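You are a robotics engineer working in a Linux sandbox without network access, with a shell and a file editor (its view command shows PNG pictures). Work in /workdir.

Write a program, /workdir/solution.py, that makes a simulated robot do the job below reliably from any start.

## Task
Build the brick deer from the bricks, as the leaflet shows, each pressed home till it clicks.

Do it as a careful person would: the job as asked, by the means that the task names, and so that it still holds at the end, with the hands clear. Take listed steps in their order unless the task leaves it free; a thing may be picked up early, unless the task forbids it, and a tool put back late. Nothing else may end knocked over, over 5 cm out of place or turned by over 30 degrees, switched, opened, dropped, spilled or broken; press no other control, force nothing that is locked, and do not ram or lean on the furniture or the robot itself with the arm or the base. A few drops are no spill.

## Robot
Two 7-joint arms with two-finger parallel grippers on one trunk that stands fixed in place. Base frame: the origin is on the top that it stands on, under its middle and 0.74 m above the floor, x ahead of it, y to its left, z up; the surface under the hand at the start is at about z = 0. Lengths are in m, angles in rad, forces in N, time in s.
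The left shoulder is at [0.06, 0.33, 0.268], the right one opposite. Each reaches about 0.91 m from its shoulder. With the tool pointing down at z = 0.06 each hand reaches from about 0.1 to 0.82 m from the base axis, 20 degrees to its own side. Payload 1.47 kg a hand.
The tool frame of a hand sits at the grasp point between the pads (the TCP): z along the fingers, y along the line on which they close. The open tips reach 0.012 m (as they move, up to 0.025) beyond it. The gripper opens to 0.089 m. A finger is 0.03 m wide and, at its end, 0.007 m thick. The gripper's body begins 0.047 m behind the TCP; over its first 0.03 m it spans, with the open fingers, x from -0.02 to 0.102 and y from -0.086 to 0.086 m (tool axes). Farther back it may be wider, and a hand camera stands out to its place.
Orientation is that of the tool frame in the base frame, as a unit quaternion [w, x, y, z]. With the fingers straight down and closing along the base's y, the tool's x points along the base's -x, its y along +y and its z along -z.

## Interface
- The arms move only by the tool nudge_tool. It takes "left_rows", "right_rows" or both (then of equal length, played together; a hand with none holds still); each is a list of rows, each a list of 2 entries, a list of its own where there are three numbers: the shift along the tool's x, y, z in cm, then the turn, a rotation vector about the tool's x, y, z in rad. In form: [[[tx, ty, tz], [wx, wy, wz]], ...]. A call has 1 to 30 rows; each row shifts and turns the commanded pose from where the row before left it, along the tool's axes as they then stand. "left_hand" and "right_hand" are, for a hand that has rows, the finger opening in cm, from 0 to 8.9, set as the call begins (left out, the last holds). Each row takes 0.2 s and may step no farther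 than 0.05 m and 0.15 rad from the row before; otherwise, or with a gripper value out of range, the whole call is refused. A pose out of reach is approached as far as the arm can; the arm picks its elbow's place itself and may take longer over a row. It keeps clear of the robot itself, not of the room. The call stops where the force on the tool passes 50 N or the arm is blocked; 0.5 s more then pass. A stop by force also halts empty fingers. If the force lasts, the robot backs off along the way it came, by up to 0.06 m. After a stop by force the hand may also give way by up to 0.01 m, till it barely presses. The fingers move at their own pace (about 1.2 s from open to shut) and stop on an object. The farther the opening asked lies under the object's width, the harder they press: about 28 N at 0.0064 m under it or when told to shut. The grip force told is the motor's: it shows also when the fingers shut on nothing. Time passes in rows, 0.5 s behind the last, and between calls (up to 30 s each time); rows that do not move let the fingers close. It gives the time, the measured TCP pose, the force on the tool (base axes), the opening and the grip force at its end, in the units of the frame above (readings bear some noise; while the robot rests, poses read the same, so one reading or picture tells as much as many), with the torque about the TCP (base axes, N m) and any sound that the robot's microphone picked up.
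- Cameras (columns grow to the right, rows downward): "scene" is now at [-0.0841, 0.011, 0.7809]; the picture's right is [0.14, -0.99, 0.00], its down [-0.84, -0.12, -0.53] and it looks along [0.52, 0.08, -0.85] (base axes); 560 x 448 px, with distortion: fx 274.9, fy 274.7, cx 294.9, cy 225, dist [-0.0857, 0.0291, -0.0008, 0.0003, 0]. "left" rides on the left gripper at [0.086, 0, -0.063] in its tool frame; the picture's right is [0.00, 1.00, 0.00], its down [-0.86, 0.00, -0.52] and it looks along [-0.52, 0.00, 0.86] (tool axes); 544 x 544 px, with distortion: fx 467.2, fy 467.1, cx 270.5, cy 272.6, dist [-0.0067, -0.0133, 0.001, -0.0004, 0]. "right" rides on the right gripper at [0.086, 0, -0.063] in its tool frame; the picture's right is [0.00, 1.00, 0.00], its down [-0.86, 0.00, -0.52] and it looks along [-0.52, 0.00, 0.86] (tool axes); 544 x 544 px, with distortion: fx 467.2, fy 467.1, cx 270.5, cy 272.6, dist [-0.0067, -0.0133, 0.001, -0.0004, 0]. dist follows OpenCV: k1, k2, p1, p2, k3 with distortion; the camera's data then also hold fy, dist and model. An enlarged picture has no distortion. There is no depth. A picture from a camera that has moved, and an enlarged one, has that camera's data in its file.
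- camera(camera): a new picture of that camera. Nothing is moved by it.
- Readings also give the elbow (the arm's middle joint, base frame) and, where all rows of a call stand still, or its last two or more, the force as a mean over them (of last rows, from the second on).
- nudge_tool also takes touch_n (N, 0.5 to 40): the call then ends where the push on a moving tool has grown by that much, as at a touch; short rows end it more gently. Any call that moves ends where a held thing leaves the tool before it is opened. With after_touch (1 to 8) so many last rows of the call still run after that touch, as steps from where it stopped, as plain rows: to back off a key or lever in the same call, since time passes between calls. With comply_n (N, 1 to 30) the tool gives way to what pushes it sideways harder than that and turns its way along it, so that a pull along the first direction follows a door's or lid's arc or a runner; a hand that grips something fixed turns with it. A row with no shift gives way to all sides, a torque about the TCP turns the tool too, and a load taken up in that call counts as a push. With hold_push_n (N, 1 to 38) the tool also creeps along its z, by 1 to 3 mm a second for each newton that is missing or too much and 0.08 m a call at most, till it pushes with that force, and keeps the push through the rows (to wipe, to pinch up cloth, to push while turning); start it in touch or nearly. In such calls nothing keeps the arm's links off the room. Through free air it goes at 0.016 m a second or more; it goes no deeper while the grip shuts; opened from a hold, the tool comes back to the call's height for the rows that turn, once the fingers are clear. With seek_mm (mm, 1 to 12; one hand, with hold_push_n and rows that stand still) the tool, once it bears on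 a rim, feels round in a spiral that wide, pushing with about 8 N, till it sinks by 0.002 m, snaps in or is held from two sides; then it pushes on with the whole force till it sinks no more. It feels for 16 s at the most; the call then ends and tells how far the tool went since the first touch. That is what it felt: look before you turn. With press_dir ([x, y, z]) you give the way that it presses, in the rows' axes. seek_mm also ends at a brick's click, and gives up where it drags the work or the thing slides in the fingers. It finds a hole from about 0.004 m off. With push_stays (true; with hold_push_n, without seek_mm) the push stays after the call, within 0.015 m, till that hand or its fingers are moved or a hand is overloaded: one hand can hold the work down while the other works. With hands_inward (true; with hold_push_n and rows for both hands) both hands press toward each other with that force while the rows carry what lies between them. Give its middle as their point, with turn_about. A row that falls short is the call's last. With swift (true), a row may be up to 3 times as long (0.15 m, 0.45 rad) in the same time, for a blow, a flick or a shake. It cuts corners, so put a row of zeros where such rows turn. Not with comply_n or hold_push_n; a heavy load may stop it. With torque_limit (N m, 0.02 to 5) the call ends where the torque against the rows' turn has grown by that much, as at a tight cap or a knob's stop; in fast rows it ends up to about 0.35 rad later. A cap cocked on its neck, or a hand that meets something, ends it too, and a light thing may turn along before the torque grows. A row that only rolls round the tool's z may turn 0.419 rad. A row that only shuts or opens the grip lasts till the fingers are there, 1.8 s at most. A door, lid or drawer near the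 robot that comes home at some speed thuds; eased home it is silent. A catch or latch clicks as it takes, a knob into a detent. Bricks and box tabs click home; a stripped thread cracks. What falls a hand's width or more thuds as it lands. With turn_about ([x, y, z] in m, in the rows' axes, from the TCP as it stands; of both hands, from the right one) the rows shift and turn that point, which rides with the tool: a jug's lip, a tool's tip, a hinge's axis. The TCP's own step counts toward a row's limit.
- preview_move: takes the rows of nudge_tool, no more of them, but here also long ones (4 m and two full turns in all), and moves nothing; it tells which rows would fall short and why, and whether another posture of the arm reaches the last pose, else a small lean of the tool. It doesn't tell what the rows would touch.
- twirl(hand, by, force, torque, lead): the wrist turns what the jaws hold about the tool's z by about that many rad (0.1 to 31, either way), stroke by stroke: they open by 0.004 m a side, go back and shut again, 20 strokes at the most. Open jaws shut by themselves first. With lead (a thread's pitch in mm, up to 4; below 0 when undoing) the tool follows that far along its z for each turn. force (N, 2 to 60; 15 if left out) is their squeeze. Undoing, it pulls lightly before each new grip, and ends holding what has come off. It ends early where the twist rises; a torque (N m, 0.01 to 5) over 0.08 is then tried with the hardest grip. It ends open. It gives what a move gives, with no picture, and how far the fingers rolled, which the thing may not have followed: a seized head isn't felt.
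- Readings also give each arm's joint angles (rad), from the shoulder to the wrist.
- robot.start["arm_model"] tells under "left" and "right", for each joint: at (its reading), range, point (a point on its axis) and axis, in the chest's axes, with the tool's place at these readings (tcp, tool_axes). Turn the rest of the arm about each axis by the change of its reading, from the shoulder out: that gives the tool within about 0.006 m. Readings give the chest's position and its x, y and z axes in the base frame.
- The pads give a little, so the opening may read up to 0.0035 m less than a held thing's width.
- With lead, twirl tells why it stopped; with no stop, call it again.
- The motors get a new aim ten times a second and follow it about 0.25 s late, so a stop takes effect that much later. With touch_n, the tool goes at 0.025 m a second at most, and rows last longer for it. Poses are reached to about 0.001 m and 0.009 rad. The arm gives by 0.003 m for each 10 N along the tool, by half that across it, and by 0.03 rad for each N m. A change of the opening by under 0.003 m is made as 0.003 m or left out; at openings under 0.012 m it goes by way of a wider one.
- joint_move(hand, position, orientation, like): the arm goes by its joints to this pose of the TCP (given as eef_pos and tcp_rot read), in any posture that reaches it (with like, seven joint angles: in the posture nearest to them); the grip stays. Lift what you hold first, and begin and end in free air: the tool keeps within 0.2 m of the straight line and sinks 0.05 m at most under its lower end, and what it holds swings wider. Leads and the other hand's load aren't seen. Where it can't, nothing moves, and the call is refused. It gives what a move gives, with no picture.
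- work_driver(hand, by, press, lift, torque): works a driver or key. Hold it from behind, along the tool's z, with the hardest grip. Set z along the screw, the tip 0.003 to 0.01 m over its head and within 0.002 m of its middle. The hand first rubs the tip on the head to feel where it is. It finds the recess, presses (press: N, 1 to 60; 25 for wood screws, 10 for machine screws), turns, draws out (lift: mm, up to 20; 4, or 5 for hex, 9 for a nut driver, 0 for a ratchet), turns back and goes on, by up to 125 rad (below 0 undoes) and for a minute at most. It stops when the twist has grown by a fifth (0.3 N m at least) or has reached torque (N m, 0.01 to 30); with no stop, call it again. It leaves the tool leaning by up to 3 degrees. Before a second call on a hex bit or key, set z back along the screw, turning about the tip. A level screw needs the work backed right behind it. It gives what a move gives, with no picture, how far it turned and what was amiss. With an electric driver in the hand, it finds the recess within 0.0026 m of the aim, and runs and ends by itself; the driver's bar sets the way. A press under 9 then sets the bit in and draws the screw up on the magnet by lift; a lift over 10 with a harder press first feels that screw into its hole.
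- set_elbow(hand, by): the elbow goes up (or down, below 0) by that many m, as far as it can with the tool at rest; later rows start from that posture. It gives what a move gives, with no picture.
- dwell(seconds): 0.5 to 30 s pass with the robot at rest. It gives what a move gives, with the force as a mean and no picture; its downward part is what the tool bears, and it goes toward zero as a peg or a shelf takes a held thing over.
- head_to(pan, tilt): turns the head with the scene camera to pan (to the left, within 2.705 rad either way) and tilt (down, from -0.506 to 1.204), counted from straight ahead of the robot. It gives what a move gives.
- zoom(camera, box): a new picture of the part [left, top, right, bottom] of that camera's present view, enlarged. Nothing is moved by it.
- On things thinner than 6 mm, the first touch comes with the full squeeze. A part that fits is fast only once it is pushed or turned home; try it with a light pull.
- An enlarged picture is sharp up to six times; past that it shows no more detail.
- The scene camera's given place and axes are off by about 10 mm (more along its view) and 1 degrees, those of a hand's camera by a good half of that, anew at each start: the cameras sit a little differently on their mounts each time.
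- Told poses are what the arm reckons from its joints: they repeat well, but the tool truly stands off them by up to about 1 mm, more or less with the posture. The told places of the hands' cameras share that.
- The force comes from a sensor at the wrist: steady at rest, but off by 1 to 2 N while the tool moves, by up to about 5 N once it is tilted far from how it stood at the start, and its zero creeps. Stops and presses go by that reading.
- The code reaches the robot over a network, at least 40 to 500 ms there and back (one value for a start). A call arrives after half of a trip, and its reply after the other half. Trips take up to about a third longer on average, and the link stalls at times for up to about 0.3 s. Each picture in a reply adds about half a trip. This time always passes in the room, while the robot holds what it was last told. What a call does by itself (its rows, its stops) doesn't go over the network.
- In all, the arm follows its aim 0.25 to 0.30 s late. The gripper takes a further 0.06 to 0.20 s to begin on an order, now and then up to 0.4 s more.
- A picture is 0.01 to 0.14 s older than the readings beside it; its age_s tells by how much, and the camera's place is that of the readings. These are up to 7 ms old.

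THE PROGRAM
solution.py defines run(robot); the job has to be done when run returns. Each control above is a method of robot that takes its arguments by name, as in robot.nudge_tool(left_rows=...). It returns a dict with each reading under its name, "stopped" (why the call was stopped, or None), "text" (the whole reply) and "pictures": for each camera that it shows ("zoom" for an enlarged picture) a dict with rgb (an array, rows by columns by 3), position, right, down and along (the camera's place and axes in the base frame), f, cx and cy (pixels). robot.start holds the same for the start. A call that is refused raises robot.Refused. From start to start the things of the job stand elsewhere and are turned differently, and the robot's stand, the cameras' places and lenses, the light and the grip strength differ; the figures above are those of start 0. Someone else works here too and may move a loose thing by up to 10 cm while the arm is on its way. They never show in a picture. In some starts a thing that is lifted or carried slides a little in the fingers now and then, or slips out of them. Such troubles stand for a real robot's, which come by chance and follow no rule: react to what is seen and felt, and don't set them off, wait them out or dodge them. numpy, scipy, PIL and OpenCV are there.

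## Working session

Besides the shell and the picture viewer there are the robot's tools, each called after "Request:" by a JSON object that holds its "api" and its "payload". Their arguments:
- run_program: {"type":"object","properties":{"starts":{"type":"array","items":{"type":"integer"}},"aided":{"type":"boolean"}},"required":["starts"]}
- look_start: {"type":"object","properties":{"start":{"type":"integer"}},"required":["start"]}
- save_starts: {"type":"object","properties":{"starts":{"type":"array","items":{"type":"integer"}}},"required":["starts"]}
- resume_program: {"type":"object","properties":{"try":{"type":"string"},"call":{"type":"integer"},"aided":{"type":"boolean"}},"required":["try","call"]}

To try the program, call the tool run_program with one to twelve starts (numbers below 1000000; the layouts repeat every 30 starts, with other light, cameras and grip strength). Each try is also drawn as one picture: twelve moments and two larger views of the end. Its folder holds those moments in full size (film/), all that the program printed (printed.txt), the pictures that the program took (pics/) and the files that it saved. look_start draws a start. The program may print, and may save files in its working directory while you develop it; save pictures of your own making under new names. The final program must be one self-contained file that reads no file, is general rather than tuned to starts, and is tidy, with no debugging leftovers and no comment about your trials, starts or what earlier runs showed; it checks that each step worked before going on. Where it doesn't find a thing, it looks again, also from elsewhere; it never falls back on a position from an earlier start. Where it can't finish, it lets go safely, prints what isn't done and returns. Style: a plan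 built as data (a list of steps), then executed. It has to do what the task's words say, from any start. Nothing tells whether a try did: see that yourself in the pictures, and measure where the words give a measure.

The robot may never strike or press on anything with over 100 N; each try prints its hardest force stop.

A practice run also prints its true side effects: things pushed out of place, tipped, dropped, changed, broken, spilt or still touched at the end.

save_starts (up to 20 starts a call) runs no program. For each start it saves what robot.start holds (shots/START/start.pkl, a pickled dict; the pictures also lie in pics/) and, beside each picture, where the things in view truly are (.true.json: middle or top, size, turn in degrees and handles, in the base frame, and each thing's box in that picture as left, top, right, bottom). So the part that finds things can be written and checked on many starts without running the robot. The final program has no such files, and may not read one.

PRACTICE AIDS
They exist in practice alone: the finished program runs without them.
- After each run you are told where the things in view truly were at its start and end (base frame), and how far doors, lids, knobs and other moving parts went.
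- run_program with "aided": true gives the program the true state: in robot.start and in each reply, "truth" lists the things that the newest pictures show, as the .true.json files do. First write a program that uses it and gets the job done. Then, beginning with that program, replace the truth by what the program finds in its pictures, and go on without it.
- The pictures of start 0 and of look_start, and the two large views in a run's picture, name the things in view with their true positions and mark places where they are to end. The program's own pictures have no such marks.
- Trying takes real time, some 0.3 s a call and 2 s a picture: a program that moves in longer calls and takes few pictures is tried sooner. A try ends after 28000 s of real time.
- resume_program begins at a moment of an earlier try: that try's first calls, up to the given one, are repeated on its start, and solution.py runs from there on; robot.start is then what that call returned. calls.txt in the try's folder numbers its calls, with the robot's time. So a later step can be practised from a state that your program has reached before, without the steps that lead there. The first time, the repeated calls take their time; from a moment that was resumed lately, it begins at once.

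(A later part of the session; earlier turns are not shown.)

```bash
cd /workdir; ls; wc -l src/*.py
```

```text
an.py
build.sh
col_035_029_028.pkl
dev.py
devlog.py
drops.py
dv.py
e1.py
e2.py
e3.py
e_drop.py
e_firm.py
e_over.py
e_post.py
e_probe.py
e_self.py
e_slip.py
e_swing.py
ed.py
exp_common.py
held.py
keep_023.py
kin0.py
last.sh
lg.sh
mktruth.py
mont.py
ovl.py
pics
post1.py
post2.py
post3.py
post4.py
pr.py
rp.py
runs
shots
solution.py
src
src_025
src_026
src_028
src_030
src_035
src_037
src_038
src_040
st.py
start0
t1.py
t10.py
t11.py
t12.py
t13.py
t14.py
t15.py
t16.py
t17.py
t18.py
t19.py
t2.py
t20.py
t21.py
t22.py
t23.py
t24.py
t25.py
t26.py
t27.py
t28.py
t29.py
t3.py
t30.py
t31.py
t32.py
t33.py
t34.py
t35.py
t36.py
t37.py
t38.py
t39.py
t4.py
t40.py
t41.py
t42.py
t43.py
t44.py
t45.py
t46.py
t47.py
t48.py
t49.py
t5.py
t50.py
t51.py
t52.py
t53.py
t54.py
t55.py
t56.py
t57.py
t58.py
t6.py
t7.py
t8.py
t9.py
tab.py
tri.py
truth_data.py
unused.py
    83 src/10_base.py
    35 src/15_plan.py
   179 src/20_solids.py
   216 src/30_vision.py
   319 src/40_arms.py
   111 src/45_rig.py
   129 src/50_room.py
   222 src/55_bricks.py
   142 src/60_table.py
   365 src/65_lookout.py
   254 src/70_moves.py
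   492 src/80_builder.py
  2547 total
```

```bash
cd /workdir; cat src/45*.py; cat src/65*.py
```

```text
# ---------------------------------------------------------------- the robot's controls

STILL = [[0.0, 0.0, 0.0], [0.0, 0.0, 0.0]]
WIDE_OPEN = 0.089


class Setback(Exception):
    """Something did not go as planned; the step may be tried again."""


class Refusal(Setback):
    """The robot has refused a call and not moved."""


class BaseMoved(Setback):
    """The base plate has to be found again."""


class Rig:
    """Calls the robot's controls and keeps the arms' state up to date."""

    def __init__(self, robot):
        self.robot = robot
        self.arms = [Arm(name, robot.start) for name in ("left", "right")]
        self.sounds = Counter()
        self.calls = 0  #dev

    def other(self, arm):
        return self.arms[1 - self.arms.index(arm)]

    def call(self, control, **arguments):
        """Calls a control, and counts the clicks and pops that were heard."""
        try:
            reply = getattr(self.robot, control)(**arguments)
        except self.robot.Refused as refusal:
            raise Refusal(f"{control} was refused: {refusal}") from refusal
        self.calls += 1  #dev
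        heard = " ".join(line for line in reply["text"].splitlines() if line.startswith("heard"))
        self.sounds.update(re.findall("click|pop", heard))
        log("   HEARD", self.calls, control, reply.get("stopped"), [line for line in reply["text"].split("\n") if "heard" in line]) if "heard" in reply["text"] or reply.get("stopped") else 0  #dev
        return reply

    def move(self, control, **arguments):
        reply = self.call(control, **arguments)
        for arm in self.arms:
            arm.read(reply)
        return reply

    def play(self, arm, rows, opening=None, **options):
        if opening is not None:
            options[arm.name + "_hand"] = float(np.clip(100 * opening, 0, 100 * WIDE_OPEN))
        return self.move("nudge_tool", **{arm.name + "_rows": rows}, **options)

    def glide(self, arm, goal, step=0.04, rest=2, **options):
        """Moves the tool in a straight line."""
        distance, angle = gap(arm.tool, goal)
        count = min(int(max(distance / step, angle / 0.12)) + 1, 30 - rest)
        turn = turn_of(inverse(arm.tool) @ goal) / count
        shift = 100 * (goal[:3, 3] - arm.tool[:3, 3]) / count
        rows = [[((arm.tool @ pose(turn=i * turn))[:3, :3].T @ shift).tolist(), turn.tolist()] for i in range(count)]
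        return self.play(arm, rows + [STILL] * rest, **options)

    def shift(self, arm, shift, turn=(0, 0, 0), step=0.002, **options):
        """Shifts and turns the tool a little, in the base's axes."""
        goal = pose(turn=turn) @ arm.tool
        goal[:3, 3] = arm.tool[:3, 3] + shift
        arm.ordered = arm.ordered + np.r_[shift, turn]
        return self.glide(arm, goal, step, **options)

    def bear(self, arm, spot, change):
        """Changes the force on the tool while it stays over a spot; the arm would else give way sideways."""
        give = arm.give(change)
        return self.shift(arm, (spot - arm.tool[:3, 3]) * (0.5, 0.5, 0) - give[:3], -give[3:], 0.001)

    def set_fingers(self, arm, opening):
        return self.play(arm, [STILL] * 2, opening)

    def take_up(self, arm, posture):
        """Goes to a posture by the joints; gives why the arm was stopped, or None."""
        tool = arm.tools(posture[None])[0]
        x, y, z, w = Rotation.from_matrix(tool[:3, :3]).as_quat().tolist()
        return self.move("joint_move", hand=arm.name, position=tool[:3, 3].tolist(), orientation=[w, x, y, z],
                         like=posture.tolist())["stopped"]

    def swing(self, arm, joints):
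        """Moves the joints in a straight line, in pieces short enough for the robot to keep to it.

        Tells whether the robot took that way. After a bump the arm goes back the way it came.
        """
        postures = np.linspace(arm.joints, joints, int(np.abs(joints - arm.joints)[:6].max()) + 2)
        for before, posture in zip(postures, postures[1:]):
            try:
                stopped = self.take_up(arm, posture)
            except Refusal:
                log("REFUSED", arm.joints, posture)  #dev
                return False
            if stopped:
                if "left the tool" not in stopped:
                    arm.bumps.append(arm.joints)
                    self.take_up(arm, before)
                raise Setback(f"the {arm.name} arm was stopped: {stopped}")
        return True

    def picture(self, camera, box=None):
        self.calls += 1; dump(self); self.calls -= 1  #dev
        if box is None:
            return self.call("camera", camera=camera)["pictures"][camera]
        return self.call("zoom", camera=camera, box=list(box))["pictures"]["zoom"]

    def look(self, arm, box=None):
        return View(self.picture(arm.name, box), arm.correction, arm.tint)
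# ---------------------------------------------------------------- moving about and looking

VIEW_YAWS = np.arange(8) * np.pi / 4
PLUMB = 0.54
LYING_BASE = (0.004, 0.004, 0.0004, 0.002, 0.002, 0.03)
SEARCH_VIEWS, VIEWS_BEFORE_HINTS = 16, 5


def travel(table, arm, joints):
    """Takes an arm to a posture through free air, after parking the other one."""
    partner = table.rig.other(arm)
    legs = [(arm, joints)]
    if np.abs(partner.joints - partner.parked()).max() > 0.4:
        legs.insert(0, (partner, partner.parked()))
    for mover, goal in legs:
        space = table.space(mover, mover.opening, mover.held, TRAVEL_MARGIN, other=table.rig.other(mover).joints)
        for attempt in range(6):
            start, route = mover.joints, space.route(mover.joints, goal, attempt)
            if route is not None and all(table.rig.swing(mover, posture) for posture in route):
                mover.trail = [start] + route
                break
        else:
            mover.shunned.append(goal)
            raise Setback(f"there is no clear way for the {mover.name} arm")
        log("  travel", mover.name, len(route), np.abs(mover.joints - goal).max().round(2), space.clearance(np.array([mover.joints, goal])))  #dev


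def scene_view(rig):
    """The scene camera's picture, with its colour cast removed and the robot blocked out."""
    picture = rig.picture("scene")
    plain = View(picture)
    ahead = (np.abs(plain.ground(plain.pixels())[..., :2] - (0.3, 0)) < (0.15, 0.2)).all(-1)
    view = View(picture, tint=table_tint(plain, ahead))
    view.blocked = view.mask(balls=np.vstack([POLE] + [arm.cover(arm.joints, 0.015) for arm in rig.arms]))
    return view


def look_over_room(rig):
    """Raises both arms out of the scene camera's way, and finds the leaflet, the wall and the cup."""
    for arm in rig.arms:
        rig.swing(arm, arm.parked())
    view = scene_view(rig)
    leaflet, score = find_leaflet(view)
    for pan in (0.0, -0.6, 0.6):
        if score < 0.9:
            rig.move("head_to", pan=pan, tilt=1.0)
            view = scene_view(rig)
            leaflet, score = find_leaflet(view)
    log("leaflet", p6(leaflet), score)  #dev
    if score < 0.7:
        raise Setback("the leaflet is not to be seen")
    wall = find_wall(view, leaflet)
    local = apply(inverse(wall), view.ground(view.pixels()))
    top = (local[..., 0] < 0.15) & (local[..., 0] > -0.85) & (np.abs(local[..., 1]) < 0.85) & ~view.blocked
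    return Table(rig, leaflet, wall, find_cups(view, top & ~grown(view.mask([Body(LEAFLET, leaflet)]), 6))), view


def sharpness(distances):
    """How well bricks are told apart from these distances, from 0 to 1."""
    return np.interp(distances, (0.2, 0.45, 0.6, 0.8), (0.98, 0.9, 0.5, 0.0))


class Lookout:
    """Looks for things and keeps what is known of the table up to date."""

    def __init__(self, rig, table):
        self.rig, self.table = rig, table

    def look(self, arm):
        view = self.rig.look(arm)
        bodies = fingers(arm.tool, arm.opening) + self.table.furniture()
        view.blocked = grown(view.mask(bodies, self.table.links(arm, arm.joints)), 5)
        if arm.held is not None:
            view.blocked |= grown(view.mask(moved(arm.tool, [arm.held])), 20)
        return view

    def open_top(self, view):
        return self.table.covers(view.ground(view.pixels())) & ~view.blocked

    def vantage(self, arms, aims, distances, points, weights, leans=(PLUMB, 0.2), avoid=()):
        """Moves one of the arms to where its camera sees most of the weighted points; gives that arm."""
        options = []
        for arm in arms:
            goals = np.array([arm.facing(*way) for way in itertools.product(aims, distances, VIEW_YAWS, leans)])
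            goals = goals[np.linalg.norm(arm.wrists(goals), axis=1) < WRIST_REACH - 0.02]
            hidden = arm.camera(np.eye(4)).mask(fingers(np.eye(4), arm.opening) + [arm.held] * bool(arm.held))

            def worth(tool, arm=arm, hidden=hidden):
                camera = arm.camera(tool)
                pixels = camera.project(points)
                columns, rows = np.clip(pixels, 0, camera.shape - 1).astype(int).T
                shown = camera.shows(pixels, 35) & ~hidden[rows, columns]
                novelty = min([gap(tool, used)[1] / 2 for used in avoid] + [1]) + 0.05
                return weights * shown * sharpness(np.linalg.norm(points - camera.eye, axis=1)) * novelty

            goals = goals[np.argsort([-worth(goal).sum() for goal in goals])]
            joints, which = arm.postures(goals, (0.0, 0.5, -0.5))
            if not len(which):
                continue
            free = self.table.space(arm, arm.opening, arm.held, TRAVEL_MARGIN).clearance(joints) > 0.02
            free &= ~arm.contorted(joints)
            handicaps = np.exp(-0.04 * arm.effort(arm.joints, joints) - 0.15 * arm.strain(joints)) * free
            for goal in np.unique(which[free])[:40]:
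                best = np.argmax(handicaps * (which == goal))
                camera = arm.camera(goals[goal])
                blocked = hidden_by(self.table.furniture() + self.table.standing(), camera.eye, points)
                blocked |= camera.meets(self.table.links(arm, joints[best])[:-len(hand_balls(0)) - len(LINK_BALLS)],
                                        points - camera.eye)
                options.append((worth(goals[goal])[~blocked].sum() * handicaps[best], arm, joints[best]))
        for gain, arm, joints in sorted(options, key=lambda option: -option[0])[:1]:
            if gain > 0:
                travel(self.table, arm, joints)
                return arm
        raise Setback("there is no place to look from")

    def take_hints(self, view):
        """Makes the cells worth a look where the scene camera shows something unknown, and those that it cannot see."""
        table = self.table
        known = table.furniture() + table.standing() + [body_of(brick) for brick in table.loose]
        allowed = self.open_top(view) & ~grown(view.mask(known), 3)
        pixels = view.project(table.cells)
        marked = sample(np.float32(grown(sharp_edges(view) & allowed, 3)), pixels)
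        shown = sample(np.float32(allowed), pixels) > 0.5
        table.interest = np.where(shown, 0.03 + 2 * marked, np.maximum(table.interest, 0.1))

    def green_misfit(self, view, base):
        """The area (cm2) in which the view's green and the base's pose disagree; green that is covered counts less."""
        scale = view.scale(base[:3, 3])
        margin = 0.004 * scale + 0.008 * view.f
        plate = view.mask([Body(BASE, base)])
        judged = self.open_top(view) & ~grown(view.mask(moved(base, self.table.built)), margin)
        judged &= ~view.mask([Body(LEAFLET, self.table.leaflet @ pose((-0.025, y, 0))) for y in (-0.025, 0.025)])
        green = cv2.morphologyEx(np.uint8(view.greenness() > 0.07), cv2.MORPH_OPEN, np.ones((3, 3))) > 0
        covered = ~grown(~plate, margin) & ~grown(green, margin)
        wrong = (green & ~grown(plate, margin)) + (0.1 if self.table.fallen else 0.2) * covered
        return wrong[judged].sum() / (0.01 * scale) ** 2

    def fit_base(self, view, freedom=LYING_BASE, depths=(0.0,)):
        """Finds the base, with what stands on it, in a view that shows all of it; gives the fit or None.

        depths: how much farther than the camera's place suggests the base may seem to be.
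        """
        table = self.table
        rough = find_base(view, self.open_top(view))
        if rough is None or not rough[1]:
            return None
        turns = [rough[0], rough[0] @ flat(0, 0, np.pi)]
        turns = turns if len(table.built) % 2 or len(table.built) > 5 else [nearest(turns, table.base)]
        guesses = [pose(depth * unit(turn[:3, 3] - view.eye)) @ turn for turn in turns for depth in depths]
        level = freedom[:3] + (0.0001, 0.0001, 0.03)
        found = max((fit(view, table.work(), guess, level, 0.005) for guess in guesses), key=merit)
        for _ in range(2):
            found = fit(view, table.work(), found.pose, freedom, 0.001)
        log("  base fit", p6(found.pose), round(found.support, 2), round(self.green_misfit(view, found.pose), 1))  #dev
        return found if found.support > 0.35 and self.green_misfit(view, found.pose) < 4 else None

    def face_base(self, arms, avoid=()):
        corners = apply(self.table.base, BASE.corners * (1.15, 1.25, 0) + (0, 0, 0.011))
        return self.vantage(arms, [self.table.base[:3, 3]], (0.27, 0.33, 0.42, 0.52), corners, 1.0, (0.0, 0.9), avoid)

    def faces(self, arm, body):
        """Whether a hand's camera has a brick of the work before it."""
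        camera = arm.camera(arm.tool)
        corners = apply(body.pose, body.solid.corners)
        covered = hidden_by(fingers(arm.tool, arm.opening), camera.eye, corners)
        return (camera.shows(camera.project(corners)) & ~covered).mean() > 0.4 and gap(camera.pose, body.pose)[0] < 0.3

    def face_brick(self, body, avoid):
        middle = apply(body.pose, body.solid.middle)
        about = middle + 1.4 * (apply(body.pose, body.solid.corners) - middle)
        return self.vantage(self.rig.arms, [middle], (0.2, 0.27), about, 1.0, (0.0, 0.9), avoid)

    def park(self):
        for arm in self.rig.arms:
            if np.abs(arm.joints - arm.parked()).max() > 0.4:
                travel(self.table, arm, arm.parked())

    def spot_base(self, view=None):
        """Takes the base's rough pose from the scene camera."""
        table = self.table
        self.park()
        for pan in (None, 0.0, -0.6, 0.6):
            if pan is not None:
                self.rig.move("head_to", pan=pan, tilt=1.0)
            view = view if view and pan is None else scene_view(self.rig)
            found = find_base(view, self.open_top(view) & ~grown(view.mask(table.furniture()), 3))
            if found is not None:
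                turns = [found[0], found[0] @ flat(0, 0, np.pi)]
                table.base = turns[0] if table.base is None else nearest(turns, table.base)
                self.take_hints(view)
                return
        raise Setback("the base plate is not to be seen")

    def calibrate(self, arm):
        """Finds how the hand's camera sits and what its colour cast is, from three views of the base."""
        sightings, tools = [], []
        for _ in range(8):
            self.face_base([arm], tools[-2:])
            tools.append(arm.tool)
            if len(tools) == 1:
                view = self.look(arm)
                arm.tint = table_tint(view, self.open_top(view))
            view = self.look(arm)
            found = self.fit_base(view, (0.005, 0.005, 0.008, 0.02, 0.02, 0.03), np.linspace(-0.036, 0.036, 13))
            if found is None:
                self.spot_base()
                continue
            sightings = sightings[-2:] + [(view.told, inverse(view.pose) @ found.pose)]
            self.table.base = levelled(found.pose)
            if len(sightings) == 3:
                correction, base, misfit = mount_correction(sightings, self.table.base)
                log("calibrated", arm.name, p6(correction), p6(base), round(misfit, 1), arm.tint)  #dev
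                if misfit < 4:
                    arm.correction, self.table.base = correction, base
                    return
        raise Setback(f"the {arm.name} hand's camera could not be calibrated")

    def study_leaflet(self):
        """Looks at the leaflet from near by, to keep clear of it by a small margin."""
        table = self.table
        border = on_sheet(list(itertools.product((-0.225, 0, 0.225), (-0.01, 0.15, 0.31))))
        border = apply(table.leaflet, border - (0.04, 0, 0) + (0, 0, 0.02))
        arm = self.vantage(self.rig.arms, [border.mean(0)], (0.45, 0.52, 0.6), border, 1.0, (-0.3, 0.0, PLUMB, 1.0))
        view = self.rig.look(arm)
        view.blocked = grown(view.mask(fingers(arm.tool, arm.opening), table.links(arm, arm.joints)), 5)
        leaflet, score = settle_leaflet(view, table.leaflet, 0.08)
        log("leaflet", p6(leaflet), score)  #dev
        if score > 0.3:
            table.leaflet = leaflet

    def locate_base(self):
        """Finds the base again after it was moved."""
        for _ in range(3):
            found = self.fit_base(self.look(self.face_base(self.rig.arms)))
            if found is not None:
                self.table.base = levelled(found.pose)
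                return
            self.spot_base()
        raise Setback("the base plate could not be found again")

    def refit(self, view, brick):
        """Fits a brick's shape again near where it was; gives the brick, or None if it is not there."""
        covers = self.table.standing() + [body_of(other) for other in self.table.loose if other is not brick]
        found = fit_lying(view, KINDS[brick.kind].solid, brick.pose, 0.004, covers)
        return sighted(view, brick.kind, found.pose) if convincing(found) else None

    def close_up(self, arm, brick, box):
        """Like refit, in a new picture of a brick that lies just ahead of the open fingers."""
        view = self.rig.look(arm, box)
        view.blocked = grown(view.mask(fingers(arm.tool, arm.opening)), 5)
        return self.refit(view, brick)

    def recheck(self, view, brick, bare):
        """Like refit, but the colour has to be right too."""
        seen = self.refit(view, brick)
        background = seen and table_colour(view, view.mask([body_of(seen)]), bare)
        if background is None or KINDS[brick.kind].colour not in colours_of(view, body_of(seen), background):
            return None
        return seen

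    def bare_top(self, view):
        """The pixels that look onto the table beside the work."""
        margin = 0.003 * view.scale(self.table.base[:3, 3]) + 2
        return self.open_top(view) & ~grown(view.mask(self.table.standing()), margin)

    def survey(self, arm):
        """Takes a picture and notes the loose bricks in it; gives the view."""
        table = self.table
        view = self.look(arm)
        misfit = self.green_misfit(view, table.base)
        if misfit > 4:
            log("  green misfit", misfit)  #dev
            raise BaseMoved("the base plate is not where it was")
        bare = self.bare_top(view)
        found, left = find_bricks(view, table, bare, off_green(view, table) & bool(table.fallen))
        allowed = self.open_top(view) & ~view.mask(table.standing()[1:])
        fresh = [sighted(view, kind, seen.pose) for kind, seen in found]
        for blob in left:
            view.puzzling[blob[:, 1], blob[:, 0]] = True
        self.tick_off(view, arm, allowed)
        kept = [self.reconcile(view, allowed, bare, brick, fresh) for brick in table.loose]
        table.loose = [brick for brick in kept if brick is not None] + fresh
        log("  survey", arm.name, len(found), len(left), "known", len(table.loose), "green", round(misfit, 1))  #dev
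        return view

    def tick_off(self, view, arm, allowed):
        """Lowers the worth of the cells that a view shows; puzzling ones keep some, the more if they are cut off."""
        table = self.table
        pixels = view.project(table.cells)
        distances = np.linalg.norm(table.cells - view.eye, axis=1)
        shown = sample(np.float32(~grown(~allowed, 4)), pixels) > 0.5
        doubtful = sample(np.float32(grown(view.puzzling, 8)), pixels) > 0.5
        table.interest *= 1 - sharpness(distances) * np.where(shown, 1, 0.15 * view.shows(pixels))
        table.interest[doubtful] = np.maximum(table.interest, table.patience)[doubtful]
        window = np.pad(~view.mask(fingers(arm.tool, arm.opening)), 1)
        room = sample(cv2.distanceTransform(np.uint8(window), cv2.DIST_L2, 3), pixels + 1) / view.scale(table.cells)
        table.patience *= np.where(doubtful & shown, np.where(room > 0.05, 0.4, 0.8), 1)

    def reconcile(self, view, allowed, bare, brick, fresh):
        """What is to be kept of a known brick after a new view; removes poorer sightings of it from fresh."""
        middle = middle_of(brick)
        distance = np.linalg.norm(middle - view.eye)
        poorer = distance > max(0.3, 1.3 * brick.distance)
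        for i, other in enumerate(fresh):
            if np.linalg.norm(middle_of(other) - middle) < 0.018:
                if poorer:
                    del fresh[i]
                return brick if poorer else None
        pixels = np.round(view.project(apply(brick.pose, KINDS[brick.kind].solid.corners))).astype(int)
        inside = view.mask([body_of(brick)])
        if not view.shows(pixels).all() or allowed[inside].mean() < 0.7:
            return brick
        if view.puzzling[inside].mean() > 0.15:
            return brick if distance > 0.3 else self.recheck(view, brick, bare)
        again = self.recheck(view, brick, bare)
        if again is None:
            log("  gone", brick.kind, p6(brick.pose))  #dev
            self.table.heed(middle, 0.13, 0.5)
        return again

    def search_work(self, kind):
        """Looks from two sides whether a fallen brick has stayed on top of the work."""
        table, tools = self.table, []
        tops = np.vstack(table.ledges()) + (0, 0, 0.003)
        about = (tops[:, None] + (0.025 * circle(4) + (0, 0, BRICK))).reshape(-1, 3)
        for _ in range(2):
            arm = self.vantage(self.rig.arms, [tops.mean(0)], (0.22, 0.28), np.vstack([tops, about]), 1.0, avoid=tools)
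            tools.append(arm.tool)
            view = self.survey(arm)
            frame = find_perched(view, table, kind) if table.wants(kind) else None
            brick = None if frame is None else self.recheck(view, Loose(kind, frame, 0.25), self.bare_top(view))
            table.loose += [brick] * (brick is not None)
            if not table.wants(kind):
                return

    def aims(self):
        """Cells to aim a camera at, most of them by their worth; this fades, as some cannot be seen from anywhere."""
        table = self.table
        chosen = table.cells[CHANCE.choice(len(table.cells), 10, p=table.interest / table.interest.sum())]
        table.interest[np.any([table.near(cell, 0.03) for cell in chosen], axis=0)] *= 0.8
        return np.vstack([chosen, CHANCE.choice(table.cells, 4)])

    def search(self, kind):
        """Looks about for bricks of this kind; for one that has fallen, on the work too, and from nearer."""
        table = self.table
        fallen, tools = kind in table.fallen, []
        for count in range(SEARCH_VIEWS):
            if table.wants(kind) and fallen and table.built and count == (0 if table.over_work else SEARCH_VIEWS // 2):
                table.over_work = False
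                self.search_work(kind)
            if not table.wants(kind):
                return
            if count == VIEWS_BEFORE_HINTS:
                self.park()
                self.take_hints(scene_view(self.rig))
            if count % VIEWS_BEFORE_HINTS == 0:
                table.recount()
            distances = (0.23,) if fallen and count % 2 == 0 else (0.25, 0.42)
            tops = table.cells + (0, 0, 0.011)
            arm = self.vantage(self.rig.arms, self.aims(), distances, tops, table.interest, avoid=tools[3:][-3:])
            tools.append(arm.tool)
            self.survey(arm)
        if not table.known(kind):
            table.doubt(kind)
            raise Setback(f"no {kind} is to be found")
```

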